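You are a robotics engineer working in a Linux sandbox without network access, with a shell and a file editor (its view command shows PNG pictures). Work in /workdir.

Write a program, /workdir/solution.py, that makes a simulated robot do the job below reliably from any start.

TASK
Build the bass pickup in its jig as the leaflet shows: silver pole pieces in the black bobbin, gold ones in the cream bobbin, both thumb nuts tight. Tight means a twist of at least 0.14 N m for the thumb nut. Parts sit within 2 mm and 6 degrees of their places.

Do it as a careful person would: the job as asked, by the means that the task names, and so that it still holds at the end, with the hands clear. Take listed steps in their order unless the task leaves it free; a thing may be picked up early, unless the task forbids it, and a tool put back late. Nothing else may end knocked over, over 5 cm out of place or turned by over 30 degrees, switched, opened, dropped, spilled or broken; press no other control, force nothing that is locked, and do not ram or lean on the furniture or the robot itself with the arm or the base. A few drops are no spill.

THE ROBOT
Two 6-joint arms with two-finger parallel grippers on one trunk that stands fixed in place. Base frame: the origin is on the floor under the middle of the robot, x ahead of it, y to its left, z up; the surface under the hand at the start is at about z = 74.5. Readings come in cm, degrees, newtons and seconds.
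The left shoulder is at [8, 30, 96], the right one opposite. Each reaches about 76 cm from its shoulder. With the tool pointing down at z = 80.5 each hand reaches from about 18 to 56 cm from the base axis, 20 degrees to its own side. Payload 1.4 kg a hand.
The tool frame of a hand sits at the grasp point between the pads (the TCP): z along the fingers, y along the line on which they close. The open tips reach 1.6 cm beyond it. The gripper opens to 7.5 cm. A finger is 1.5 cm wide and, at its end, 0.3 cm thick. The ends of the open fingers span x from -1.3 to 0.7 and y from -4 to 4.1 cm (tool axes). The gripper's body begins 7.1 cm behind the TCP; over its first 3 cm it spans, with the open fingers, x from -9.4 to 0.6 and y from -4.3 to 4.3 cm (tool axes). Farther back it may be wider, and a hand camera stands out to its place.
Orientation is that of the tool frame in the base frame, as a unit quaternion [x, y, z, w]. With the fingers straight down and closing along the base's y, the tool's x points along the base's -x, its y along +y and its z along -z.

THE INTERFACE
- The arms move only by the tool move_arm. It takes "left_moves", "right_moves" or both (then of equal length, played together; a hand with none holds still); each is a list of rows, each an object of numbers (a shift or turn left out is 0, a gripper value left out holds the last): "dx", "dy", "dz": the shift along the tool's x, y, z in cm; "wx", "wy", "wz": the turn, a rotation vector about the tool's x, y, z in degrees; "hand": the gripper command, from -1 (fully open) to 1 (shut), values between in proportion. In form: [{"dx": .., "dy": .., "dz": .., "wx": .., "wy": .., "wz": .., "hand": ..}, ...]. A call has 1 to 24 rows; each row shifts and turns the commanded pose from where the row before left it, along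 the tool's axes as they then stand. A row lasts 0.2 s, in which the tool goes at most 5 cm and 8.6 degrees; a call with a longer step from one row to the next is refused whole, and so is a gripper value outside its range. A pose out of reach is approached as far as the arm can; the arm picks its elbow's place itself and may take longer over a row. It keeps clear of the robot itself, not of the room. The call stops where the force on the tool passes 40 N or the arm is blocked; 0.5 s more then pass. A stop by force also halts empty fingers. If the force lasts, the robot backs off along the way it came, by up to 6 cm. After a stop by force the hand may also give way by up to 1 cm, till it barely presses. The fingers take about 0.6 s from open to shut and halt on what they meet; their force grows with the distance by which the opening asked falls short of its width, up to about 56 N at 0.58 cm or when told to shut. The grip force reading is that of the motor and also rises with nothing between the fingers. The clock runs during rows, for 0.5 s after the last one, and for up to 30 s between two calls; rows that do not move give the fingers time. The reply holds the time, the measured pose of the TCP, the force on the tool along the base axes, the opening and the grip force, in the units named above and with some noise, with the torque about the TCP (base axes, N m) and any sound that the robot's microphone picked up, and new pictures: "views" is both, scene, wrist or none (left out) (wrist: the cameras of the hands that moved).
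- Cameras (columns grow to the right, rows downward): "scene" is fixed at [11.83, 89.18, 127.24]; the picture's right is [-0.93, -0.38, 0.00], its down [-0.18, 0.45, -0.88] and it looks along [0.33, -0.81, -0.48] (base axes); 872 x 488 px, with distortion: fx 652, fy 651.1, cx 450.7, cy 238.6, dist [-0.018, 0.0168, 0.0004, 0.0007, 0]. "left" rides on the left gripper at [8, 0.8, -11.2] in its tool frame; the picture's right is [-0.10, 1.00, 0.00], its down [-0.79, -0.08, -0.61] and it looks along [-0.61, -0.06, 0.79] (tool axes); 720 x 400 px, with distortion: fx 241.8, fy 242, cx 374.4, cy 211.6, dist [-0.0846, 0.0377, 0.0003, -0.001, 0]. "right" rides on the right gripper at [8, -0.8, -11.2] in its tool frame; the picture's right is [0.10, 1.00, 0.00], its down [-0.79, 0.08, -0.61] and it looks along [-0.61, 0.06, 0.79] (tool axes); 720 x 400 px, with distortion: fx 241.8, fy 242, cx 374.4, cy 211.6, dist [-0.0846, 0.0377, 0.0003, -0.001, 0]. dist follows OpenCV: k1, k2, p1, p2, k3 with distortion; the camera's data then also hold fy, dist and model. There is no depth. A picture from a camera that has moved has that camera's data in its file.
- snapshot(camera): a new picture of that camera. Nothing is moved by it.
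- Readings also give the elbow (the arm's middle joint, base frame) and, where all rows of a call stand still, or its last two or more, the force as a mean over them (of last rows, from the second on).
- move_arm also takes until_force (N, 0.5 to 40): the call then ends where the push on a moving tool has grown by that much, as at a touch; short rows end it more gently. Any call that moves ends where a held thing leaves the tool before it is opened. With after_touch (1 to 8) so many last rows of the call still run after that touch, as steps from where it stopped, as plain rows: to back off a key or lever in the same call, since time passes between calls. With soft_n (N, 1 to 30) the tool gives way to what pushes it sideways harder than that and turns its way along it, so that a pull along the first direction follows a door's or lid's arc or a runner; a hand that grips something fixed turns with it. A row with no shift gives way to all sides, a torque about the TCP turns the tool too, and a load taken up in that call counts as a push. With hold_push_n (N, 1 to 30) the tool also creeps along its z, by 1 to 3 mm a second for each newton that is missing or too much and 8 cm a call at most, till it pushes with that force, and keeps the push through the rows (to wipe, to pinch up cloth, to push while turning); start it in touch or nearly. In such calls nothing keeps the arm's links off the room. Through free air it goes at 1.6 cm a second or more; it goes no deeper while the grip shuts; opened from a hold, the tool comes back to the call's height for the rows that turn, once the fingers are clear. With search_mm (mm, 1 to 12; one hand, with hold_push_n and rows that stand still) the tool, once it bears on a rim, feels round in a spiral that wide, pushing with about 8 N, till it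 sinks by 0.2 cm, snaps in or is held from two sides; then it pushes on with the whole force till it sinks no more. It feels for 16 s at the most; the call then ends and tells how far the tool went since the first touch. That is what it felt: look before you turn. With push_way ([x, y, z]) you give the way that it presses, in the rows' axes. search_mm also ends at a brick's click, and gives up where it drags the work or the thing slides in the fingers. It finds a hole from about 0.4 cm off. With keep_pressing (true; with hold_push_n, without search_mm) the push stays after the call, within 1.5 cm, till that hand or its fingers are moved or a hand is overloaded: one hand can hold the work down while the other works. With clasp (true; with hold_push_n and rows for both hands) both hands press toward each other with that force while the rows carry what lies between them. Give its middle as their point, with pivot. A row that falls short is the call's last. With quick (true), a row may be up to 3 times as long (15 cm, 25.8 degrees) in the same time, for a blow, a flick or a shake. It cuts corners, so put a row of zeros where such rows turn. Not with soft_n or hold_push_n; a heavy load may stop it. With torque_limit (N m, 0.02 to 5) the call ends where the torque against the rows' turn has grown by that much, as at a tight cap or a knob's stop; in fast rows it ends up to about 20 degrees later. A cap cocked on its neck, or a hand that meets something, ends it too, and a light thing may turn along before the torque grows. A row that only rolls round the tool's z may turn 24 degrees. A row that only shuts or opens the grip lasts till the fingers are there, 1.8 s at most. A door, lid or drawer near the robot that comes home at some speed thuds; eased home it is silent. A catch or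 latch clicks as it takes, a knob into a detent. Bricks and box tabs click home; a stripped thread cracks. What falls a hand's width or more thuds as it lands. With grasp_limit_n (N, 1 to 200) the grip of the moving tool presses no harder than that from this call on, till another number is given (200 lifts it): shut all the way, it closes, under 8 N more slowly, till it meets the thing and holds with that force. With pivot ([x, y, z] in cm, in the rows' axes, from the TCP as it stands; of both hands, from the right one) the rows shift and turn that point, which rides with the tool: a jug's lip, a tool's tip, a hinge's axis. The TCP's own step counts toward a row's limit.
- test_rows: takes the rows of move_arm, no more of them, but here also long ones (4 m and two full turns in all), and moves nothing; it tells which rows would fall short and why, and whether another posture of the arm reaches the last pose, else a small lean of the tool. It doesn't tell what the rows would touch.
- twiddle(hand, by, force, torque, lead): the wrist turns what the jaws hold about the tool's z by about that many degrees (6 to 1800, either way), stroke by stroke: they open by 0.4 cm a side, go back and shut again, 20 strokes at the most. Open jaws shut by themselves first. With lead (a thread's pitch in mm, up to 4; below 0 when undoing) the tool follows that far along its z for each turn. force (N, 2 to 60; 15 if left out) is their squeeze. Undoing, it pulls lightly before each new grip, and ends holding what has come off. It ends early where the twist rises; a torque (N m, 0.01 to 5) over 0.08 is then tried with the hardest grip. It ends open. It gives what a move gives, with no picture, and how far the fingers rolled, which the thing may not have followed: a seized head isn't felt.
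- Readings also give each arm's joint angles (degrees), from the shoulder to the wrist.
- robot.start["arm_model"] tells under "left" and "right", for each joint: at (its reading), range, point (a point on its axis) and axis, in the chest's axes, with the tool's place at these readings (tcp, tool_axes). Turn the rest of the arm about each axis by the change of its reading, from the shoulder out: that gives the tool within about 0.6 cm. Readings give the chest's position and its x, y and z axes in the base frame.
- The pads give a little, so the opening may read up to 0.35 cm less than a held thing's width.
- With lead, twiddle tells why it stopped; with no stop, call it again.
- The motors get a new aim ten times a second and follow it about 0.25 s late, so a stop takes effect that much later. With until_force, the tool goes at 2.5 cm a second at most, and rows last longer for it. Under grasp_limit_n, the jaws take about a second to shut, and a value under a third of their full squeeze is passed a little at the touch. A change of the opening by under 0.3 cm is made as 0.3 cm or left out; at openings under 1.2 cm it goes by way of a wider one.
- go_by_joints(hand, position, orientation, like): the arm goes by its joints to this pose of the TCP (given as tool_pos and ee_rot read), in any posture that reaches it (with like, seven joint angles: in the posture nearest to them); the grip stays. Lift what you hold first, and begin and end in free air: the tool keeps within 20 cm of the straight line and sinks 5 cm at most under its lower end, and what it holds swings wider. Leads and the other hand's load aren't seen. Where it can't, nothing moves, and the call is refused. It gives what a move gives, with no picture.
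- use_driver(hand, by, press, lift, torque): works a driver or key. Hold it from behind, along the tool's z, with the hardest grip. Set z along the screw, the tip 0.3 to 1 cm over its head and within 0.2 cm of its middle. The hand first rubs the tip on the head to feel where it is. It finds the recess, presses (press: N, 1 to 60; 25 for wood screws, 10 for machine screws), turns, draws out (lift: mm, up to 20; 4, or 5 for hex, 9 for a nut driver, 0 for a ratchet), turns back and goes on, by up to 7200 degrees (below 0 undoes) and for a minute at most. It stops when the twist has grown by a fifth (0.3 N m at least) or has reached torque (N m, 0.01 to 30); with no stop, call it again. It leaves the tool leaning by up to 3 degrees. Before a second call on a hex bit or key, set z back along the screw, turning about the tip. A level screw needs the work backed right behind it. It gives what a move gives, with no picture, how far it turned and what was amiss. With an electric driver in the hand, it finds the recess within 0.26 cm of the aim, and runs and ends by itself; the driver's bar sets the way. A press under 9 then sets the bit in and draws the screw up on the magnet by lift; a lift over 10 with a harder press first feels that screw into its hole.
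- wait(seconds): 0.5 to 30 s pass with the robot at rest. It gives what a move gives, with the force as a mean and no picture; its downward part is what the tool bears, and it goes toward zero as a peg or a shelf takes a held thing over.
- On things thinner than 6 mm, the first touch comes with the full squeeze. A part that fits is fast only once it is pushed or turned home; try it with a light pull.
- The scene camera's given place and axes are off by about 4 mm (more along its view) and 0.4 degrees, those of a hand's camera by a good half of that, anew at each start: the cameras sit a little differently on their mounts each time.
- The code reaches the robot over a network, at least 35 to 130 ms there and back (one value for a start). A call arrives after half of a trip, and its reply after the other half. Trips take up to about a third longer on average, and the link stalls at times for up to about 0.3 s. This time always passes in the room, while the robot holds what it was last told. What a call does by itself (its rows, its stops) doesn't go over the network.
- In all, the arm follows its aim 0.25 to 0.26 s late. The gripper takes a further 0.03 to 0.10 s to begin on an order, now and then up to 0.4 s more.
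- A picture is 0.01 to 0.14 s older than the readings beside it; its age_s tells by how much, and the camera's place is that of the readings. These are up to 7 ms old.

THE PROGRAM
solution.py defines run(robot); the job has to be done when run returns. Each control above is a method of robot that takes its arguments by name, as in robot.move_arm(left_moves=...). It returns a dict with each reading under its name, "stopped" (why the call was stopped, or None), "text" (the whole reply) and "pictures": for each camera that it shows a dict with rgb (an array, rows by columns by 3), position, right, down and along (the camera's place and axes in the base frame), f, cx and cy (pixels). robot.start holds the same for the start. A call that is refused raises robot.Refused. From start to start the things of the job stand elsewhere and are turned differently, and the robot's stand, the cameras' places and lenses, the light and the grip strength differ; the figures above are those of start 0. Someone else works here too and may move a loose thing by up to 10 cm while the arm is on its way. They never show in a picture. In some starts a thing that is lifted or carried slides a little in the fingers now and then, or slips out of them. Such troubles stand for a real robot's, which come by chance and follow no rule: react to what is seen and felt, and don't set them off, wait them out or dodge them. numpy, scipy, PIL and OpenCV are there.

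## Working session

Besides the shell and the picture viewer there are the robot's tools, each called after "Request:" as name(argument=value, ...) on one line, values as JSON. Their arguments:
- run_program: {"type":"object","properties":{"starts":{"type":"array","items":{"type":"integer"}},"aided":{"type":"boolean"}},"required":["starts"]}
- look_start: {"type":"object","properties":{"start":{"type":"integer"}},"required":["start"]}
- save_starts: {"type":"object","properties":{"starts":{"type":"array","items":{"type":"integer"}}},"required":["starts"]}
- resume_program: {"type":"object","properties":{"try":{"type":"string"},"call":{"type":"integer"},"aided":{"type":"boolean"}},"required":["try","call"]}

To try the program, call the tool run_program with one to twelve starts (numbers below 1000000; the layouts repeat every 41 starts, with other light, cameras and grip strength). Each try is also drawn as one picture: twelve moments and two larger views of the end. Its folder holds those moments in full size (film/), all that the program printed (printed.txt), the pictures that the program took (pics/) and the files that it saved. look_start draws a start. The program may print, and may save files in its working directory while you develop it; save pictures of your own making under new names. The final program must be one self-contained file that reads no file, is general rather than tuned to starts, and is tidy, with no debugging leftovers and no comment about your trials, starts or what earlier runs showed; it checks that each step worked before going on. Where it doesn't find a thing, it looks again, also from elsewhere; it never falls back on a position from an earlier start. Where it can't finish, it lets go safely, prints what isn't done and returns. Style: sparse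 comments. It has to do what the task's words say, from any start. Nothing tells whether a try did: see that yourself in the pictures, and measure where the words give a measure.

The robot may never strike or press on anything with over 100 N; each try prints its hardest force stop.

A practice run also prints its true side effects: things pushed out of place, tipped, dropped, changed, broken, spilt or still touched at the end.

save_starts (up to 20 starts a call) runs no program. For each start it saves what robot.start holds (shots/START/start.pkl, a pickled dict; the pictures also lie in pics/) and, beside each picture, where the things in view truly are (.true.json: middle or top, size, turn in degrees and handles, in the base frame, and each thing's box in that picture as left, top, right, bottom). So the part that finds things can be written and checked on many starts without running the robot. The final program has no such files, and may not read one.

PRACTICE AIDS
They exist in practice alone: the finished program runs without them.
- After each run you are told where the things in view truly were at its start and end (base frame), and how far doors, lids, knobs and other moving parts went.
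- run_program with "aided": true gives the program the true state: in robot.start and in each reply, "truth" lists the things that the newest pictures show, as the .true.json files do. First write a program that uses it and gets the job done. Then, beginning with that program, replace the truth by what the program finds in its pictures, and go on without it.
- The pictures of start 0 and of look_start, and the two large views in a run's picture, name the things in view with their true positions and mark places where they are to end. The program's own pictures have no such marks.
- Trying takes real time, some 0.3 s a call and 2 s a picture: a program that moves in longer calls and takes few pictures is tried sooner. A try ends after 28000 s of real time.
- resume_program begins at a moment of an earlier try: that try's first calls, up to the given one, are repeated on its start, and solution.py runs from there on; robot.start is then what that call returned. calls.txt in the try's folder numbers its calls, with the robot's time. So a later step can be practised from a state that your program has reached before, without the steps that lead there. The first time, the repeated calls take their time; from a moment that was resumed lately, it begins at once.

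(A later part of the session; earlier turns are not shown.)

```bash
cd /workdir; cat src/arm.py src/rig.py
```

```text
from board import *

# A finger's outline as its camera sees it (tool axes, y from the pad outward).
FINGER = np.array([(0.825, 1.664, -4.2), (0.74, 0.629, -1.481), (0.717, 0.16, 1.219), (0.602, -0.055, 1.29), (-0.379, -0.072, 1.24),
                   (-1.572, -0.094, -0.206), (-3.648, 0.045, -2.523)])
SMALLEST_STEP = np.array([0.03, 0.04, 0.06, 0.08, 0.1, 0.3])
JITTER = np.array([0.05, 0.1, 0.08, 0.12, 0.12, 0.15])
FULL_OPENING = 7.5
BEAM = ((-20.0, -44.5, 70.0), (14.6, 44.5, 86.6))
HAND_CORNERS = np.r_[lattice([7.4, 10.7], [-2.1, 2.1], [-10.3, -13.2]), lattice([-9.4, 0.7], [-6.5, 6.5], [-5.5, -10.0])]


def finger_edges(width):
    out = []
    for s in (1, -1):
        Y = (FINGER + [0, width / 2, 0]) * [1, s, 1]
        ways = [(0, s, 0)] * 2 + [(0.6, 0, 0.8)] + [(0, -s, 0)] * 3
        out += [segment(a, b, way, 0.25) for a, b, way in zip(Y, Y[1:], ways)]
    return np.concatenate(out)


def finger_border(inner, outer):
    top = inner.max(-1)
    return (np.ptp(inner, axis=-1) < 0.3 * top + 8) & (top < 110) & (outer.sum(-1) > 1.25 * inner.sum(-1))


def gravity_torques(hand, q):
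    T, chain = forward(hand, q, True)
    p = [link[:3, 3] for link in chain]
    masses = [((p[1] + p[2]) / 2, 1.3, 1), ((p[2] + p[3]) / 2, 1.0, 2), (p[4], 0.7, 3), (move(T, [-4.4, 0, -11]), 0.9, 5)]
    return np.array([sum(np.cross(c - p[j], [0, 0, -0.0981 * m]) @ chain[j][:3, JOINT_AXES[j]] for c, m, last in masses if j <= last)
                     for j in range(6)])


def twist(T, origin):
    """The turn and shift, in outer axes, that take origin to T."""
    return np.r_[rotvec(T[:3, :3] @ origin[:3, :3].T), T[:3, 3] - origin[:3, 3]]


class Arm:
    """One arm. A Kalman filter learns from the pictures where the hand truly is for given readings.

    Its state: base (6), joint zeros (6), joint sag (6), joint play (6), camera mount (6), passing joint errors (6), zoom.
    """

    def __init__(self, robot, hand, board):
        self.robot, self.hand, self.board = robot, hand, board
        self.shoulder = move(inv(board), (6.0, 30.0 * SIDE[hand], 0))[:2]
        self.q, self.slack = None, np.zeros(6)
        self.passing = np.array([0.12, 0.12, 0.15, 0.2, 0.25, 0.25])
        self.x = np.r_[np.zeros(12), 0, 0.1, 0.1, 0.7, 0.7, 0, np.zeros(19)]
        self.P = np.diag(np.r_[0.2, 0.2, 0.5, 0.8, 0.8, 0.4, [2.5] * 6, 0, 0.1, 0.15, 0.5, 0.8, 0, 0.1, 0.03, 0.03, 0.05, 0.15, 0.15,
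                               [0.4] * 3, [0.4] * 3, self.passing, 0.7] ** 2)
        self.take(robot.start)
        self.command, self.lag, self.sag = None, np.array([0.27, 0.95, 0.52, 0.5, 0.53, 0.4]), np.array([0, -0.15, -0.13, 0, 0, 0])
        self.given_mount = inv(self.read) @ View(robot.start["pictures"][hand]).given
        self.mount, self.mount_spread = self.given_mount.copy(), np.diag([0.15, 0.15, 0.15, 0.45, 0.25, 0.5, 0.001]) ** 2

    def take(self, reply):
        self.reply, self.width = reply, reply[self.hand + "_grip_width"]
        s, a = SIDE[self.hand], reply[self.hand + "_joint angles"]
        q = np.array([-s * a[0], a[1], a[3], a[4], s * (a[5] - 90), s * a[6]])
        T, chain = forward(self.hand, q, True)
        J = np.radians([np.cross(link[:3, k], T[:3, 3] - link[:3, 3]) for link, k in zip(chain, JOINT_AXES)]).T
        q = q + J.T @ np.linalg.solve(J @ J.T + 0.04 * np.eye(3), reply[self.hand + "_tool_pos"] - T[:3, 3])
        self.read = forward(self.hand, q)
        if self.q is not None:
            self.slack = np.clip(self.slack + (q - self.q) / 0.25, -1, 1)
            keep = np.ones(37)
            keep[30:36] = np.exp(-np.linalg.norm(q - self.q) / 40 - np.abs(q - self.q).clip(0, 1) / 8)
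            self.x, self.P = self.x * keep, self.P * np.outer(keep, keep)
            self.P[30:36, 30:36] += np.diag(self.passing ** 2 * (1 - keep[30:36] ** 2))
        self.q = q

    def camera_at(self, q, x=None, torques=None):
        x = self.x if x is None else x
        torques = gravity_torques(self.hand, q) if torques is None else torques
        T = forward(self.hand, q + x[6:12] + x[12:18] * torques + x[18:24] * self.slack + x[30:36])
        return frame(rot(x[:3]), x[3:6]) @ inv(self.board) @ T @ self.given_mount @ frame(rot(x[24:27]), x[27:30])

    def tool_at(self, q):
        return self.camera_at(q) @ inv(self.mount)

    @property
    def pose(self):
        return self.tool_at(self.q)

    def reading_for(self, T):
        """The read pose at which the tool is truly at T."""
        read = self.board @ T
        for _ in range(4):
            read = read @ inv(self.tool_at(joints(self.hand, read)[0])) @ T
        return read

    def strain(self, T):
        """How awkward the arm's posture is with the tool at these poses; inf where it cannot get."""
        x = self.x
        hand = self.mount @ inv(self.given_mount @ frame(rot(x[24:27]), x[27:30]))
        q, stretch = joints(self.hand, self.board @ inv(frame(rot(x[:3]), x[3:6])) @ T @ hand)
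        q = q - x[6:12] - x[12:18] * gravity_torques(self.hand, [0, 45, 70, 45, 0, 0])
        spare = np.minimum(q - JOINT_LOW, JOINT_HIGH - q)[..., [0, 1, 3, 4, 5]].min(-1)
        cost = np.maximum(stretch - 45.5, 0) ** 2 / 6 + np.maximum(1 - spare / 12, 0) ** 2 * 2 + np.maximum(q[..., 2] - 140, 0) / 15
        fine = (stretch < LONGEST) & (spare > 0) & (q[..., 2] < JOINT_HIGH[2])
        P = placed(forward(self.hand, q[fine]), HAND_CORNERS)
        fine[fine] = np.maximum(P - BEAM[1], BEAM[0] - P).max(-1).min(-1) > 1.7
        return np.where(fine, cost, np.inf)

    def look(self, picture=None):
        """Takes a picture and learns the hand's place from the board in it."""
        view = View(picture or self.robot.snapshot(camera=self.hand)["pictures"][self.hand])
        torques = gravity_torques(self.hand, self.q)
        view.T, view.f = self.camera_at(self.q), view.f * (1 + self.x[36] / 100)
        H = np.zeros((7, 37))
        H[:6] = np.stack([twist(self.camera_at(self.q, self.x + d, torques), view.T) for d in 0.01 * np.eye(37)], 1) / 0.01
        H[6, 36] = 1
        S = H @ self.P @ H.T + np.diag([0.03, 0.03, 0.03, 0.01, 0.01, 0.01, 0.01]) ** 2
        doubt = math.sqrt(np.trace(S[:3, :3])) * 4.2 + math.sqrt(np.trace(S[3:6, 3:6])) * 10
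        change, spread, view.agree = fit_camera(view, S, max(2 * doubt, 10))
        view.spread, view.change = spread, change
        K = self.P @ H.T @ np.linalg.inv(S)
        self.x, self.P = self.x + K @ change, self.P - K @ (S - spread) @ K.T
        left = twist(view.T, self.camera_at(self.q))
        self.x = self.x + K @ np.r_[left, 0]
        if self.width > FULL_OPENING - 0.1:
            self.find_fingers(view)
        view.tool = view.T @ inv(self.mount)
        view.hands = [(view.tool, self.width)]
        return view

    def find_fingers(self, view):
        def measure(view, reach):
            E = finger_edges(self.width)
            uv, n, ok = in_picture(view, E)
            off, contrast = seek(view, uv, n, reach, finger_border)
            ok &= contrast > 0
            return E[ok, 0], (uv + off[:, None] * n)[ok], n[ok]

        seen, zoom, view.T = view.T, view.f, self.mount
        _, spread, agree = fit_camera(view, self.mount_spread, 60 * math.sqrt(self.mount_spread[5, 5]), measure)
        if agree > 45:
            self.mount, self.mount_spread = view.T, spread + np.diag([0.01] * 6 + [0]) ** 2
        view.T, view.f = seen, zoom

    def play(self, commands, openings={}, **options):
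        """Sends commanded poses (base frame) as rows, with openings by their numbers. Gives the reason if the call was stopped.

        The robot keeps two decimals of a row, so the command is followed in those too.
        """
        rows, last = [], self.command
        for number, T in enumerate(commands):
            start, d = last, twist(T, last)
            n = max(1, math.ceil(max(np.linalg.norm(d[:3]) / 8.3, np.linalg.norm(d[3:]) / 4.8)))
            for k in range(n):
                step = inv(last) @ shifted(start, d * (k + 1) / n)
                row = np.r_[step[:3, 3], rotvec(step[:3, :3])].round(2)
                rows.append(dict(zip(("dx", "dy", "dz", "wx", "wy", "wz"), row.tolist())))
                last = last @ frame(rot(row[3:]), row[:3])
            if number in openings:
                rows[-1]["hand"] = float(np.clip(1 - 2 * openings[number] / FULL_OPENING, -1, 1))
        for k in range(0, len(rows), 24):
            self.take(self.robot.move_arm(**{self.hand + "_moves": rows[k:k + 24]}, **options))
            if self.reply["stopped"]:
                stopped = self.reply["stopped"]
                self.sync()
                return stopped
        self.command = last
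        if max(joints(self.hand, T)[1] for T in commands) > LONGEST - 0.2:
            self.sync()
        return None

    def sync(self):
        """Makes the commanded pose known again."""
        self.command = self.read
        try:
            self.take(self.robot.go_by_joints(hand=self.hand, position=self.read[:3, 3].tolist(),
                                              orientation=Rotation.from_matrix(self.read[:3, :3]).as_quat().tolist()))
        except self.robot.Refused as refusal:
            print("Refused:", refusal)

    def drag(self, q):
        """How far each joint trails its command; the shoulder's friction grows with its load."""
        return self.lag * [1, 0.3 + 0.078 * abs(gravity_torques(self.hand, q)[1]), 1, 1, 1, 1]

    def follow(self, path, free=True, **options):
        """Leads the joints through the readings in path, each commanded ahead by what its friction holds it back."""
        lead = np.clip((joints(self.hand, self.command)[0] - self.q - self.sag) / self.drag(self.q), -1, 1)
        lead = np.where(np.abs(path[-1] - self.q) < SMALLEST_STEP, 0, lead)
        commands, last, start = [], self.q, self.q
        for q in path:
            lead, last = np.clip(lead + (q - last) / SMALLEST_STEP * 2 * (np.abs(np.array(path) - start).max(0) > SMALLEST_STEP), -1, 1), q
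            commands.append(forward(self.hand, q + lead * self.drag(q) + self.sag))
        stopped = self.play(commands, **options)
        if free and not stopped and np.linalg.norm(twist(forward(self.hand, last), self.read)[3:]) > 0.6:
            note("  short", last - self.q, self.q)
            self.sync()
            return "the arm fell short" if np.abs(last - self.q).max() > 4 else None
        if free and not stopped and last[2] > 50:
            short = np.clip(last - self.q, -0.5, 0.5) * (np.abs(lead) > 0.99) * (np.abs(self.q - start) > 1.0)
            self.lag, self.sag = np.clip(self.lag + 0.1 * short * lead, 0.1, 2.0), self.sag + 0.08 * short
        return stopped

    def joints_for(self, T):
        return np.clip(joints(self.hand, self.reading_for(T))[0], JOINT_LOW - 1, JOINT_HIGH + 1)

    def line(self, T, step=1.5, **options):
        start = self.pose
        d = twist(T, start)
        n = max(1, math.ceil(max(np.linalg.norm(d[:3]) / (4 * step), np.linalg.norm(d[3:]) / step)))
        return self.follow([self.joints_for(shifted(start, d * k / n)) for k in range(1, n + 1)], **options)

    def sunk(self, q, point, height):
        """The joints q with the shoulder turned till a point of the tool is at this height."""
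        q, step = q.copy(), np.array([0, 0.1, 0, 0, 0, 0])
        for _ in range(2):
            a, b = (move(self.tool_at(p), point)[2] for p in (q, q + step))
            q += step * (height - a) / (b - a)
        return q

    def sink(self, point, height):
        """Moves by the shoulder alone, so that the other joints stay where their friction holds them."""
        goal = self.sunk(self.q, point, height)
        n = 1 + int(abs(move(self.pose, point)[2] - height) / 0.3)
        return self.follow([self.q + (goal - self.q) * (k + 1) / n for k in range(n)], free=False)

    def aim(self, points, goals, tolerance=0.04, tries=10):
        """Inches a few joints till sinking will bring the points of the tool onto their goals. Gives the miss that is left."""
        points, goals = np.atleast_2d(points), np.atleast_2d(goals)
        middle, height, extra = points.mean(0), goals[:, 2].mean(), np.zeros(6)

        def entry(q):
            return move(self.tool_at(self.sunk(q, middle, height)), points)[:, :2].ravel()

        for k in range(tries + 1):
            for more in (0.0, 0.2, 0.4):
                if not 0.15 < move(self.pose, middle)[2] - height < 1.0:
                    self.sink(middle, height + 0.5 + more)
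            miss = goals[:, :2].ravel() - entry(self.q)
            worst = np.linalg.norm(miss.reshape(-1, 2), axis=1).max()
            if worst < tolerance or k == tries:
                return worst
            J = np.stack([entry(self.q + 0.1 * step) - entry(self.q) for step in np.eye(6)], 1) / 0.1
            rise = np.array([move(self.tool_at(self.q + 0.1 * step) - self.pose, middle)[2] for step in np.eye(6)]) / 0.1
            lever, plans = np.linalg.norm(J, axis=0) / math.sqrt(len(points)), []
            for chosen in ([5, 2], [5, 3], [0, 2], [0, 3], [5, 0]) if len(points) == 1 else ([0, 2, 5], [0, 3, 5], [0, 2, 4], [0, 3, 4]):
                d = np.zeros(6)
                d[chosen] = np.linalg.lstsq(J[:, chosen], miss, rcond=None)[0]
                d *= np.abs(d) * lever > 0.6 * tolerance
                plans.append((np.linalg.norm(miss - J @ d) + (d != 0) @ (JITTER * lever) + 0.2 * abs(rise @ d) + 0.02 * np.abs(d).sum(), d))
            d, before = min(plans, key=lambda plan: plan[0])[1], self.q
            command = self.q + self.sag + d + np.sign(d) * (0.55 + extra) * self.drag(self.q)
            command[1] -= 0.4 * (k % 2)
            self.play([forward(self.hand, command)])
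            extra = np.where((self.q - before) * d < 0.3 * d ** 2, extra + 0.2, 0)
            note("    aim %.2f" % worst, d, self.q - before)

    def grip(self, width, force=200):
        return self.play([self.command], {0: width}, grasp_limit_n=force)
from plan import *

HANDS = tuple(SIDE)
SURVEYS = [((-20, -7, 6), (-32, -16, 0, 16, 32), 24, 0), ((-26, -13, 0, 13), (-40, -24, -8, 8, 24, 40), 20, 25),
           ((-21, -10, 1, 12), (-44, -31, -18, -6, 6, 18, 31, 44), 17, -25)]


class Trouble(Exception):
    """A step did not go as planned."""


class Rig:
    """The robot at its table: both arms and the way from place to place."""

    def __init__(self, robot, board):
        self.robot, self.board, self.room = robot, board, Room(board)
        self.arms = {hand: Arm(robot, hand, self.board) for hand in HANDS}
        for hand, arm in self.arms.items():
            arm.look(robot.start["pictures"][hand])
            arm.sync()
        self.busy, self.surveys = set(HANDS), 0

    def use(self, hand):
        """Gives this arm, with the other one out of the way."""
        for other in self.busy - {hand}:
            self.park(self.arms[other])
        if hand not in self.busy:
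            self.arms[hand].sync()
        self.busy = {hand}
        return self.arms[hand]

    def park(self, arm):
        s = SIDE[arm.hand]
        self.travel(arm, inv(self.board) @ frame(tool(40 * s, 0), (23, 44 * s, 99)))

    def travel(self, arm, goal, load=None, opening=None):
        """Up, across by the joints at a height that is clear, and down."""
        start = arm.pose
        for height in np.arange(min(start[2, 3], goal[2, 3]), 32, 1.5):
            stops = [arm.joints_for(raised(T, max(height - T[2, 3], 0))) for T in (start, goal)]
            across = np.array([arm.tool_at(q) for q in self.between(arm, *stops, 3.0)])
            if self.room.clearance(across, max(arm.width, opening or 0), load).min() > 1.5:
                break
        path = [arm.q]
        for T in self.steps(start, max(height - start[2, 3], 0)):
            path.append(arm.joints_for(T))
        options = {} if opening is None else {"openings": {len(path) - 1: opening}, "grasp_limit_n": 200}
        path += self.between(arm, path[-1], stops[1], 7.0)
        path += [arm.joints_for(T) for T in self.steps(goal, max(height - goal[2, 3], 0))[-2::-1] + [goal]]
        stopped = arm.follow(path[1:], **options)
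        if stopped:
            raise Trouble(stopped)

    @staticmethod
    def steps(T, rise):
        n = math.ceil(rise / 2.0)
        return [raised(T, rise * (k + 1) / n) for k in range(n)]

    @staticmethod
    def between(arm, a, b, step):
        span = np.linalg.norm(forward(arm.hand, a)[:3, 3] - forward(arm.hand, b)[:3, 3])
        n = max(1, math.ceil(max(np.abs(b - a).max(), 2 * span) / step))
        return [a + (b - a) * (k + 1) / n for k in range(n)]

    def viewpoint(self, hand, target, distance, turn=0.0):
        """The best pose from which the hand's camera has the target in free sight, after its cost. Rolled, it can look down behind the jig."""
        arm = self.arms[hand]
        toward = target[:2] - arm.shoulder
        rolls = (-100, -70, 0, 70, 100) if target[0] > JIG[1][0] else [0]
        yaw, lean, roll, far, row = lattice(range(-60, 61, 15), range(-20, 66, 5), rolls, [1, 1.2, 1.45, 1.75], [-0.3, -0.42, -0.55]).T
        T = hinge(2, math.degrees(math.atan2(toward[1], toward[0])) + yaw, 0) @ hinge(1, -lean, 0) @ hinge(2, roll, 0) @ frame(DOWN)
        sight = np.einsum("nij,nj->ni", T[:, :3, :3] @ arm.mount[:3, :3], unit(np.c_[0 * row, row, 1 + 0 * row]))
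        T[:, :3, 3] = target - distance * far[:, None] * sight - T[:, :3, :3] @ arm.mount[:3, 3]
        cost = 0.3 * arm.strain(T) + np.abs(yaw + 0.4 * roll - turn) / 30 + 6 * (1 + sight[:, 2]) + 2.5 * (far - 1) + 3 * np.abs(row + 0.42) + 0.5 * (roll != 0)
        on = cost < np.inf
        cost[on] += np.where(self.room.clearance(T[on], FULL_OPENING) < 2.5, np.inf, 0)
        return cost.min(), T[cost.argmin()]

    def view_from(self, arm, pose):
        try:
            self.travel(arm, pose, opening=FULL_OPENING)
        except Trouble as trouble:
            print("On the way to a viewpoint:", trouble)
        return arm.look()

    def survey(self):
        """Pictures of the whole table from both hands, each time from other places."""
        xs, ys, distance, turn = SURVEYS[self.surveys % len(SURVEYS)]
        self.surveys += 1
        targets = [(x, y, 0) for k, y in enumerate(ys) for x in xs[::1 if k % 2 else -1]]
        options = {hand: [self.viewpoint(hand, target, distance, turn * SIDE[hand]) for target in targets] for hand in HANDS}
        costs = {hand: np.array([cost for cost, _ in options[hand]]) for hand in HANDS}
        views = []
        for hand in HANDS:
            arm = self.use(hand)
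            for k in np.flatnonzero(costs[hand] < np.minimum(*costs.values()) + 1.5)[::int(SIDE[hand])]:
                views.append(self.view_from(arm, options[hand][k][1]))
        return views
```

```bash
cd /workdir; cat src/shapes.py src/detect.py
```

```text
from arm import *
from scipy.spatial import ConvexHull


class Prism:
    """An upright prism with a rounded rectangle for its section."""

    def __init__(self, hx, hy, r, z0, z1, bevel=0.0, step=0.3):
        self.core, self.r, self.z0, self.z1, self.bevel = np.array([hx - r, hy - r]), r, z0, z1, bevel
        P, N, n = [], [], max(2, round(r * 1.57 / min(step, 0.45 * r)))
        corners = self.core * [(1, 1), (-1, 1), (-1, -1), (1, -1), (1, 1)]
        for k in range(4):
            for a in np.pi / 2 * (k + (np.arange(n) + 0.5) / n):
                N.append((math.cos(a), math.sin(a)))
                P.append(corners[k])
            m = round(np.linalg.norm(corners[k + 1] - corners[k]) / step)
            for t in (np.arange(m) + 0.5) / max(m, 1):
                N.append((-math.sin(np.pi / 2 * k), math.cos(np.pi / 2 * k)))
                P.append(corners[k] + t * (corners[k + 1] - corners[k]))
        self.normal = np.c_[N, np.zeros(len(N))]
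        self.rim = np.c_[P, np.zeros(len(N))] + r * self.normal
        self.points = np.concatenate([self.rim + [0, 0, z0], self.rim + [0, 0, z1]])

    def across(self, P):
        d = np.abs(P[..., :2]) - self.core
        return np.linalg.norm(np.maximum(d, 0), axis=-1) + np.minimum(d.max(-1), 0) - self.r

    def distance(self, P):
        a, b = self.across(P), np.maximum(self.z0 - P[..., 2], P[..., 2] - self.z1)
        return np.hypot(np.maximum(a, 0), np.maximum(b, 0)) + np.minimum(np.maximum(a, b), 0)

    def outline(self, eye, creases=False):
        """The silhouette, and with creases the rim between the side and the end that faces the eye."""
        facing = ((eye - self.rim) * self.normal).sum(1) > 0
        along = self.normal[:, [1, 0, 2]] * [-1, 1, 0]
        out = []
        for z, s in ((self.z0, -1), (self.z1, 1)):
            rim, slant = self.rim + [0, 0, z], unit(self.normal + [0, 0, s])
            grazing = unit(np.cross(along, eye - rim))
            grazing *= np.sign((grazing * slant).sum(1))[:, None]
            core = rim - self.bevel * (self.normal + [0, 0, s])
            on = facing != ((eye[2] - z) * s > 0)
            out.append(np.stack([core + self.bevel * grazing, along, slant], 1)[on])
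            if creases and unit(eye - [0, 0, z])[2] * s > 0.25:
                out.append(np.stack([core + self.bevel * self.normal, along, self.normal], 1)[facing & ~on])
        if self.z1 - self.z0 > 0.5:
            for corner in np.unique(self.core * [(1, 1), (-1, 1), (-1, -1), (1, -1)], axis=0):
                d = eye[:2] - corner
                for s in (1, -1):
                    a = math.atan2(d[1], d[0]) + s * math.acos(self.r / max(np.linalg.norm(d), self.r))
                    n = np.array([math.cos(a), math.sin(a)])
                    if (n * corner >= 0).all():
                        p = corner + self.r * n
                        out.append(segment((*p, self.z0), (*p, self.z1), (*n, 0), 0.2))
        return np.concatenate(out)

    def skin(self, step):
        """Points of the surface, each with its outward normal times its share of the area."""
        half, height = self.core + self.r, self.z1 - self.z0
        n = np.maximum(np.round(2 * half / step), 3)
        cap = lattice(*((np.arange(k) + 0.5) / k * 2 * h - h for k, h in zip(n, half)))
        cap = cap[self.across(cap) < 0]
        area = (4 * half.prod() - (4 - np.pi) * self.r ** 2) / len(cap)
        rows = [(*p, z, 0, 0, s * area) for p in cap for z, s in ((self.z0, -1), (self.z1, 1))]
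        gap = np.linalg.norm(np.roll(self.rim, 1, 0) - np.roll(self.rim, -1, 0), axis=1) / 2
        along, levels = np.cumsum(gap), max(1, round(height / step))
        count = max(8, round(along[-1] / step))
        for level in range(levels):
            for k in np.searchsorted(along, (np.arange(count) + 0.25 + level % 2 / 2) / count * along[-1]):
                rows.append((*self.rim[k, :2], self.z0 + (level + 0.5) / levels * height, *self.normal[k] * along[-1] * height / count / levels))
        return np.array(rows)

    def hides(self, eye, P):
        d = unit(eye - P)
        dz = np.where(np.abs(d[:, 2]) < 1e-6, 1e-6, d[:, 2])
        t = np.sort(np.clip((np.array([self.z0 + 0.01, self.z1 - 0.01]) - P[:, 2:]) / dz[:, None], 0, 2 * (self.core.max() + self.r) + 1), 1)
        steps = t[:, :1] + (t[:, 1:] - t[:, :1]) * np.linspace(0, 1, 8)
        return (t[:, 1] > t[:, 0]) & (self.across(P[:, None] + steps[..., None] * d[:, None]).min(1) < -0.02)


class Shape:
    def __init__(self, name, solids, holes=(), creases=False, details=None):
        self.name, self.solids, self.details = name, solids, details or solids
        self.holes = [(circle(c, r, 12, -1), np.sign(side)) for c, r, side in holes]
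        self.creases = creases
        self.points = np.concatenate([s.points for s in solids])
        self.size = np.ptp(self.points, axis=0)
        self.radius = np.linalg.norm(self.points, axis=1).max()
        skin = np.concatenate([s.skin(0.3 + 0.08 * self.radius) for s in solids])
        self.skin = skin[np.min([s.distance(skin[:, :3] + 0.05 * unit(skin[:, 3:])) for s in solids], 0) > 0]

    def distance(self, P):
        return np.min([s.distance(P) for s in self.solids], 0)

    def edges(self, eye):
        """The edges that an eye at this place sees."""
        E = [s.outline(eye, self.creases and k == 0) for k, s in enumerate(self.details)]
        E += [h for h, side in self.holes if unit(eye - h[0, 0])[2] * side > 0.25]
        E = np.concatenate(E)
        if len(self.details) > 1:
            E = E[~np.any([s.hides(eye, E[:, 0]) for s in self.details], 0)]
        return E


HOLE_ROW, ROW, STUD = (-2.85, -0.95, 0.95, 2.85), 1.19, 6.05
POLE = Shape("pole", [Prism(0.46, 0.46, 0.46, -1.1, 1.1, 0.14)], creases=True)
NUT = Shape("nut", [Prism(1.06, 1.06, 1.06, 0.51, 1.5, 0.04), Prism(0.48, 0.48, 0.48, -1.24, 0.51), Prism(0.72, 0.72, 0.72, -1.49, -1.24)],
            [((0, 0, -1.49), 0.2, -1)], creases=True)
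BOBBIN = Shape("bobbin", [Prism(1.1, 4.41, 0.6, -0.65, 0.65)], [((0, y, 0.64 * s), 0.48, s) for y in HOLE_ROW for s in (1, -1)],
               details=[Prism(1.1, 4.41, 0.6, 0.47, 0.64), Prism(1.1, 4.41, 0.6, -0.64, -0.47), Prism(1.02, 4.33, 0.7, -0.47, 0.47)])
COVER = Shape("cover", [Prism(2.7, 4.88, 0.2, -1.0, 1.08, 0.05), Prism(0.9, 6.9, 0.22, -1.0, -0.74)],
              [((x, y, 1.08), 0.51, 1) for y in HOLE_ROW for x in (ROW, -ROW)] + [((0, y, -0.74), 0.26, 1) for y in (STUD, -STUD)])
STUD_POST = Shape("stud", [Prism(0.2, 0.2, 0.2, -0.65, 0.65, 0.08)])
RAILS_AT = Shape("rails", [Prism(2.5, 4.6, 0.05, -0.1, 0.38)]), frame(None, (0, 0, PLATE))


def hull_planes(points):
    return np.unique(ConvexHull(points).equations.round(4), axis=0)


FINGER_PLANES = hull_planes(np.r_[FINGER, FINGER[3:] + [0, 0.25, 0], [(0.8, 2.8, -6.5), (0.8, 0.3, -6.5), (-9, 0.3, -6.5)]])
BODY_PLANES = hull_planes([(x, y, z) for x in (-9.4, 0.8) for y in (-6.6, 6.6) for z in (-6.0, -10.0)])


def behind(planes, eye, P, grow=0.0):
    """Whether the convex solid lies between the eye and each point."""
    a, b = planes[:, :3] @ eye + planes[:, 3] - grow, P @ planes[:, :3].T + planes[:, 3] - grow
    t = a / np.where(np.abs(a - b) < 1e-9, 1e-9, a - b)
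    near, far = np.where(a > b, t, 0).max(1), np.where(a < b, t, 1).min(1)
    return (np.maximum(near, 0) < np.minimum(far, 1)) & ~((a > 0) & (b > 0)).any(1)


def behind_hand(tool_pose, width, eye, P, grow=0.08):
    back = inv(tool_pose)
    eye, P = move(back, eye), move(back, P)
    hidden = behind(BODY_PLANES, eye, P)
    for s in (1, -1):
        hidden |= behind(FINGER_PLANES, eye * [1, s, 1] - [0, width / 2, 0], P * [1, s, 1] - [0, width / 2, 0], grow)
    return hidden


def visible_edges(shape, T, view, others=()):
    eye = view.T[:3, 3]
    E = shape.edges(move(inv(T), eye))
    W = np.stack([move(T, E[:, 0]), E[:, 1] @ T[:3, :3].T, E[:, 2] @ T[:3, :3].T], 1)
    uv, n, ok = in_picture(view, W)
    for tool_pose, width in view.hands:
        ok &= ~behind_hand(tool_pose, width, eye, W[:, 0])
    for lo, hi in RACKS + [BOARD, JIG]:
        ok &= ~hits_box(eye, W[:, 0] + [0, 0, 0.1], lo, hi)
    for other, at in others:
        back = inv(at)
        for solid in other.solids:
            ok &= ~solid.hides(move(back, eye), move(back, W[:, 0]))
    return E[ok, 0], uv[ok], n[ok]


def edge_scores(shape, poses, views, others=()):
    """How well each pose lies on edges in the views; the first pose decides which edges are in sight."""
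    total = np.zeros(len(poses))
    for view in views:
        P, _, n = visible_edges(shape, poses[0], view, others)
        if len(P):
            every = slice(None, None, 1 + len(P) // 120)
            uv, n = view.project(np.float32(placed(poses, P[every]))), 1.3 * n[every]
            step = np.linalg.norm(view.sample(view.img, uv + n) - view.sample(view.img, uv - n), axis=-1)
            total += (step / (step + 15)).mean(1) * len(P)
    return total


def fit_part(shape, T, spread, views, reach, others=()):
    """Moves a part's pose onto its edges in the views. Gives the pose, its covariance and the share of edges found.

    The spread is over turns and shifts along the outer axes; reach is how far off the pose may be, in cm.
    """
    prior, x, share = np.linalg.inv(spread), np.zeros(6), 0.0
    H = prior
    for r in [r for r in (1.0, 0.65, 0.42, 0.28, 0.18) if r < 1.25 * reach] + [0.12, 0.1]:
        found, total = [], 0
        for view in views:
            P, uv, n = visible_edges(shape, shifted(T, x), view, others)
            if len(P):
                pixels = max(1.5, r * view.f[0] / np.linalg.norm(T[:3, 3] - view.T[:3, 3]))
                off, contrast = seek(view, uv, n, pixels, least=5.0)
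                on = contrast > 0
                found.append((view, P[on], (uv + off[:, None] * n)[on], n[on], contrast[on] / (contrast[on] + 10), pixels))
                total += len(P)
        if sum(len(f[1]) for f in found) < 6:
            return shifted(T, x), spread, 0.0

        def misses(x):
            at = shifted(T, x)
            return np.concatenate([((view.project(move(at, P)) - q) * n).sum(1) for view, P, q, n, _, _ in found])

        trust = np.concatenate([f[4] for f in found])
        pixels = np.concatenate([np.full(len(f[1]), f[5]) for f in found])
        for scale in (0.6, 0.35, 0.25):
            e = misses(x)
            J = np.stack([misses(x + d) - e for d in 0.002 * np.eye(6)], 1) / 0.002
            w = trust / (1 + (e / (scale * pixels)) ** 2) / np.maximum(1.0, pixels / 2)
            H = J.T @ (J * w[:, None]) + prior
            x = x - np.linalg.solve(H, J.T @ (w * e) + prior @ x)
        share = (trust * np.exp(-(misses(x) / 0.7) ** 2)).sum() / total
    return shifted(T, x), np.linalg.inv(H), share
from room import *


def ray_image(view):
    u, v = np.meshgrid(np.arange(-4.5, view.w + 8, 8), np.arange(-4.5, view.h + 8, 8))
    d = np.float32(view.rays(np.stack([u, v], -1))).reshape(*u.shape, 3)
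    return cv2.resize(d, None, fx=8, fy=8, interpolation=cv2.INTER_LINEAR)[8:8 + view.h, 8:8 + view.w]


def grown(mask, pixels):
    return cv2.dilate(np.uint8(mask), cv2.getStructuringElement(cv2.MORPH_ELLIPSE, (2 * pixels + 1,) * 2)) > 0


def local_median(view, mask, size):
    """The median colour of the masked pixels round each pixel; the others are set to a checker that leaves it unchanged."""
    small, mask = view.img[1::3, 1::3], mask[1::3, 1::3]
    checker = 255 * (np.indices(mask.shape).sum(0) % 2)
    out = cv2.medianBlur(np.uint8(np.where(mask[..., None], small, checker[..., None])), size)
    out[cv2.blur(np.float32(mask), (size, size)) < 0.06] = np.median(small[mask], 0) if mask.any() else 0
    return cv2.resize(np.float32(out), (view.w, view.h))


def foreground(view, board):
    """How surely each pixel shows a loose thing, and whether that can be told there."""
    d, eye = ray_image(view), np.float32(view.T[:3, 3])
    table, felt, rack = (eye + d * ((z - eye[2]) / np.minimum(d[..., 2:], -0.05)) for z in (TABLE, 0.0, RACKS[0][1][2]))
    x, y = felt[..., 0], np.abs(felt[..., 1])
    on_board, on_rack = hits_box(eye, table, *BOARD, 2), hits_box(eye, table, *RACKS[0], 2) | hits_box(eye, table, *RACKS[1], 2)
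    on_felt = (np.abs(x) < 13.09) & (y < 30.58) & ~on_rack
    label = (x > -13.05) & (x < -11.15) & (y < 7.55)
    holes = (np.hypot(rack[..., 0] + 6, (np.abs(rack[..., 1]) - 11.9) % 4.2 - 2.1) < 0.55) & on_rack
    hand = np.zeros(d.shape[:2], bool)
    for tool_pose, width in view.hands:
        hidden = behind_hand(tool_pose, width, eye, table[1::3, 1::3].reshape(-1, 3)).reshape(table[1::3, 1::3].shape[:2])
        hand |= grown(cv2.resize(np.uint8(hidden), (view.w, view.h), interpolation=cv2.INTER_NEAREST), 3)
    hidden = hand | (d[..., 2] > -0.2) | (np.abs(table[..., :2]) > (42, 50)).any(-1) | (table[..., 0] > 21) & (np.abs(table[..., 1]) < 33)
    for lo, hi in [BEAM] + POSTS:
        hidden |= grown(hits_box(np.float32(move(board, eye)), np.float32(move(board, table)), lo, hi, 1.05), 4)
    wood = is_wood(view.img)
    hue = (view.img[..., 2] + 10) / (view.img[..., 0] + 10)
    hue /= np.median(hue[wood & ~hidden & ~on_felt]) if (wood & ~hidden & ~on_felt).any() else 0.5
    brass = (hue < 0.62) & ~hidden
    unknown = grown(label | holes | hits_box(eye, table, *JIG, 2) | hits_box(eye, table, *JIG_RIM, 2), 2) | hidden
    unknown |= grown((table[..., 0] > 16.5) & (np.abs(table[..., 1]) < 33) & (hue > 1.2), 2)
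    here, odd = np.log(view.img + 10), np.full(d.shape[:2], 99.0, np.float32)
    for mask, plain, slack in ((~on_board, wood, 1.0), (on_felt, is_felt(view.img), 1.0), (on_rack, wood, 1.3),
                               (on_board & ~on_felt & ~on_rack, wood, 2.0)):
        change = here - np.log(local_median(view, mask & plain & ~unknown, 31) + 10)
        light = change.mean(-1)
        measure = np.sqrt((np.maximum(light, 0) / 0.3) ** 2 + (np.minimum(light, 0) / 0.65) ** 2
                          + ((change[..., 0] - change[..., 1]) / 0.16) ** 2 + ((change[..., 2] - change[..., 1]) / 0.2) ** 2) / slack
        odd = np.where(grown(mask, 1), np.minimum(odd, measure), odd)
    loose = np.maximum(odd ** 4 / (1 + odd ** 4), brass & unknown)
    return cv2.morphologyEx(loose, cv2.MORPH_OPEN, np.ones((3, 3))), ~unknown | brass


def silhouette(shape, T, view):
    mask = np.zeros((view.h, view.w), np.uint8)
    for solid in shape.solids:
        uv = view.project(move(T, solid.points))
        if (uv > -2000).all():
            cv2.fillConvexPoly(mask, cv2.convexHull(np.int32(np.round(uv * 8))), 1, shift=3)
    return mask > 0


def resting(shape, rest, x):
    """Poses at x, y, heading and tilt (two angles), each let down until it touches; a tilt that nothing props is taken back."""
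    shares = np.array([1.0, 0.8, 0.5, 0.0] if x[:, 3:].any() else [0.0])
    tilts = (shares[:, None, None] * np.c_[x[:, 3:], 0 * x[:, 0]]).reshape(-1, 3)
    x = np.tile(x, (len(shares), 1))
    T = np.tile(np.eye(4), (len(x), 1, 1))
    T[:, :3, :3] = (Rotation.from_rotvec(x[:, 2:3] * [0, 0, 1], True) * Rotation.from_rotvec(tilts, True)).as_matrix() @ rest
    T[:, :2, 3] = x[:, :2]
    points = np.r_[shape.points, shape.skin[:, :3]]
    P = placed(np.float32(T), np.float32(points[(points @ rest.T)[:, 2] < 0.1][::2]))
    inner = P[..., :2] + 0.15 * unit(x[:, None, :2] - P[..., :2]) * (np.abs(tilts).max(1) < 10)[:, None, None]
    T[:, 2, 3] = (support(inner[..., 0], inner[..., 1]) - P[..., 2]).max(1)
    T = T.reshape(len(shares), -1, 4, 4)
    return T[np.argmax(np.diff(T[..., 2, 3], axis=0, append=99) > 0, 0), np.arange(T.shape[1])]


def open_ground(x, y):
    """Whether a place is clear of the leaflet and the shirt."""
    return ((x < 17.5) | (np.abs(y) > 30)) & (np.hypot(x - 1, y - 52) > 13)


class Evidence:
    """What the views show of loose things that are not yet accounted for."""

    def __init__(self, views, board):
        self.views, self.maps = views, []
        for view in views:
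            loose, known = foreground(view, board)
            near = np.minimum((25 * ray_image(view)[..., 2] / view.T[2, 3]) ** 2, 1)
            near[[0, -1]], near[:, [0, -1]] = 0, 0
            self.maps.append(np.float32(np.dstack([loose * known * near, known * near])))

    def explain(self, shape, T):
        for view, loose in zip(self.views, self.maps):
            loose[grown(silhouette(shape, T, view), 2)] = 0

    def at(self, k, P):
        view = self.views[k]
        return view.sample(self.maps[k], view.pixels(np.float32(P - view.T[:3, 3]) @ np.float32(view.T[:3, :3])))

    def peaks(self, height, radius, count):
        """Places where a thing of this size may lie."""
        cell = max(0.2, radius / 4)
        x, y = np.meshgrid(np.arange(-36, 21, cell), np.arange(-48, 48, cell))
        P = np.dstack([x, y, support(x, y) + height])
        sums = sum(self.at(k, P) for k in range(len(self.views)))
        layer = sums[..., 0] / (sums[..., 1] + 0.3) * (P[..., 2] < height + 1)
        size = radius / cell
        blob = np.dot(np.dstack([cv2.GaussianBlur(layer, (0, 0), k * size, borderType=cv2.BORDER_CONSTANT) for k in (0.6, 2)]), np.float32([1, -0.8]))
        top = (blob == cv2.dilate(blob, np.ones((int(3 * size) | 1,) * 2))) & (blob > 0.04) & open_ground(x, y)
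        return P[top][np.argsort(-blob[top])[:count], :2]

    def best_views(self, centre, count):
        around = centre + lattice([-1, 0, 1], [-1, 0, 1], [0])
        worth = np.array([(self.at(k, around)[:, 1].mean() + 0.02) * unit(view.T[:3, 3] - centre)[2] * in_sight(view, around).mean()
                          for k, view in enumerate(self.views)])
        return [k for k in np.argsort(-worth)[:count] if worth[k] > 0]

    def cover(self, shape, T, chosen, grow=0.0):
        """For poses T, the loose and the judged area inside the silhouettes."""
        scale = 1 + 2 * grow / shape.size
        P, N, sums = placed(T, shape.skin[:, :3] * scale), (shape.skin[:, 3:] * scale.prod() / scale) @ np.swapaxes(T[:, :3, :3], 1, 2), 0
        for k in chosen:
            eye = self.views[k].T[:3, 3]
            facing = (N * unit(eye - P)).sum(-1)
            if P[..., 2].min() < 0:
                facing *= ~hits_box(eye, P, *BOARD, 0.995)
            sums = sums + self.at(k, P) * np.maximum(facing, 0)[..., None]
        if shape is POLE and not grow and T[0, 2, 2] > 0.9:
            # The side of a silver pole mirrors what it stands on, so it counts only if it shows.
            side = shape.skin[:, 5] == 0
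            sums[:, side] *= ((sums[:, side] @ [1, -0.6]).sum(1) > 0)[:, None, None]
        return sums.sum(1)

    def search(self, shape, rest, tilt, seed, known, rng):
        """The best pose near seed, first by silhouettes and then by edges, and how good it is."""
        chosen = self.best_views(np.r_[seed, 0.5], 7)
        if not chosen:
            return 0.0, None
        spread = np.array([0.3 * shape.radius, 0.3 * shape.radius, 25, tilt, tilt])
        x = np.r_[seed, 0, 0, 0] + rng.normal(size=(400, 5)) * spread * [1, 1, 2.4 if shape is BOBBIN else 15, 1, 1]
        for _ in range(9):
            T = resting(shape, rest, x)
            sums = self.cover(shape, T, chosen)
            loose, judged = sums.T
            score = loose - 0.45 * judged
            best = np.argsort(-score)[:8]
            spread = spread * 0.7
            x = np.r_[x[best], x[np.repeat(best, 10)] + rng.normal(size=(80, 5)) * spread]
        if score[best[0]] < 0.1:
            return 0.0, None
        views, x = [self.views[k] for k in chosen[:6]], x[0]
        fits = [T[best[0]]]
        if shape is not POLE:
            spread, x = np.array([0.1 * shape.radius, 0.1 * shape.radius, 6, 0.7 * tilt, 0.7 * tilt]), x[None]
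            for count in (800, 300, 150, 80):
                x = np.r_[x, x[rng.integers(len(x), size=count)] + rng.normal(size=(count, 5)) * spread]
                T = resting(shape, rest, x)
                x, spread = x[np.argsort(-edge_scores(shape, T, views, known))[:6]], spread / 2
            fits.append(resting(shape, rest, x)[0])
        spread = np.diag([0.5 + tilt / 8, 0.5 + tilt / 8, 6, 0.25, 0.25, 0.05]) ** 2
        T, _, share = max((fit_part(shape, T, spread, views, 0.3, known) for T in fits), key=lambda fit: fit[2])
        inside, snug, wide = (self.cover(shape, T[None], chosen, grow)[0] for grow in (0.0, 0.1, 0.6))
        full, around = inside[0] / (inside[1] + 0.1), (wide - snug)[0] / (abs(wide - snug)[1] + 1)
        far = min(np.linalg.norm(T[:3, 3] - view.T[:3, 3]) for view in views)
        return share + 0.3 * (full - np.clip(around, 0, 1)) - 0.01 * max(far - 35, 0), T

    def find(self, shape, count, known, misses=()):
        """The likeliest places of so many parts of this shape; a place where the fingers found nothing counts less."""
        rng = np.random.default_rng(0)
        candidates = [self.search(shape, rest, tilt, seed, known, rng) for rest, height, radius, tilt in RESTS[shape.name]
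                      for seed in self.peaks(height, radius, 2 * count + 3)]
        candidates = [(quality - 0.1 * sum(np.linalg.norm(T[:3, 3] - p) < 0.6 for p in misses), T) for quality, T in candidates
                      if quality > 0.3 and open_ground(*T[:2, 3])]
        found = []
        for quality, T in sorted(candidates, key=lambda c: -c[0]):
            clash = any(overlap(shape, T, *other) for other in known + [(shape, at) for at in found])
            DEBUG.append((shape, quality, T, clash, len(found) < count))  # dev
            if quality > 0.45 and len(found) < count and not clash:
                found.append(T)
                self.explain(shape, T)
        return found


DEBUG = []  # dev
UPRIGHT, LEANING, LYING, NUT_LYING, UPTURNED = (rot([0, angle, 0]) for angle in (0, 32, 90, 79.5, 180))
# How each part may rest: its turn, the height and size of its trace, and how far it may tilt.
RESTS = {"cover": [(UPRIGHT, 1.2, 3.0, 6)],
         "bobbin": [(UPRIGHT, 0.9, 2.2, 18), (LEANING, 1.0, 2.2, 6), (LEANING.T, 1.0, 2.2, 6), (LYING, 1.2, 2.0, 5)],
         "nut": [(NUT_LYING, 1.1, 0.9, 12), (UPRIGHT, 2.3, 0.9, 0), (UPTURNED, 0.9, 0.9, 0)],
         "pole": [(UPRIGHT, 2.15, 0.45, 0), (LYING, 0.5, 0.55, 10)]}


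def overlap(shape, T, other, at):
    P = move(inv(at) @ T, 0.8 * shape.skin[:, :3])
    return np.min([s.distance(P) for s in other.solids]) < -0.1


def in_sight(view, P):
    uv = view.project(P)
    seen = (uv > 2).all(1) & (uv < [view.w - 3, view.h - 3]).all(1)
    for tool_pose, width in view.hands:
        seen &= ~behind_hand(tool_pose, width, view.T[:3, 3], P)
    return seen


def paleness(shape, T, views):
    """Above 0 for a silver pole or a cream bobbin, by its median colour against the wood's. Slanting views glare, so they come last."""
    normals = unit(shape.skin[:, 3:])
    P, N = move(T, shape.skin[:, :3] * (0.8 + 0.2 * np.abs(normals))), normals @ T[:3, :3].T
    telling, seen = np.abs(normals[:, 2]) > 0 if shape is BOBBIN else N[:, 2] > 0.5, []
    for view in views:
        facing = (N * unit(view.T[:3, 3] - P)).sum(1)
        on = telling & (facing > 0.15) & in_sight(view, P)
        if on.any():
            seen.append(((facing[on] ** 2).sum() / np.linalg.norm(view.T[:3, 3] - T[:3, 3]), view, P[on]))
    seen = [(view.sample(view.img, view.project(P)) + 5) / (np.median(view.img[is_wood(view.img)], 0) + 5)
            for worth, view, P in sorted(seen, key=lambda s: -s[0])[:3] if worth > 0.4 * max(s[0] for s in seen)]
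    if not seen:
        return 0.0
    c = np.median(np.concatenate(seen), 0)
    return math.log(c[2] / c[0] / 0.9 if shape is POLE else c[1] / (0.45 + 0.3 * abs(T[2, 2])))
```

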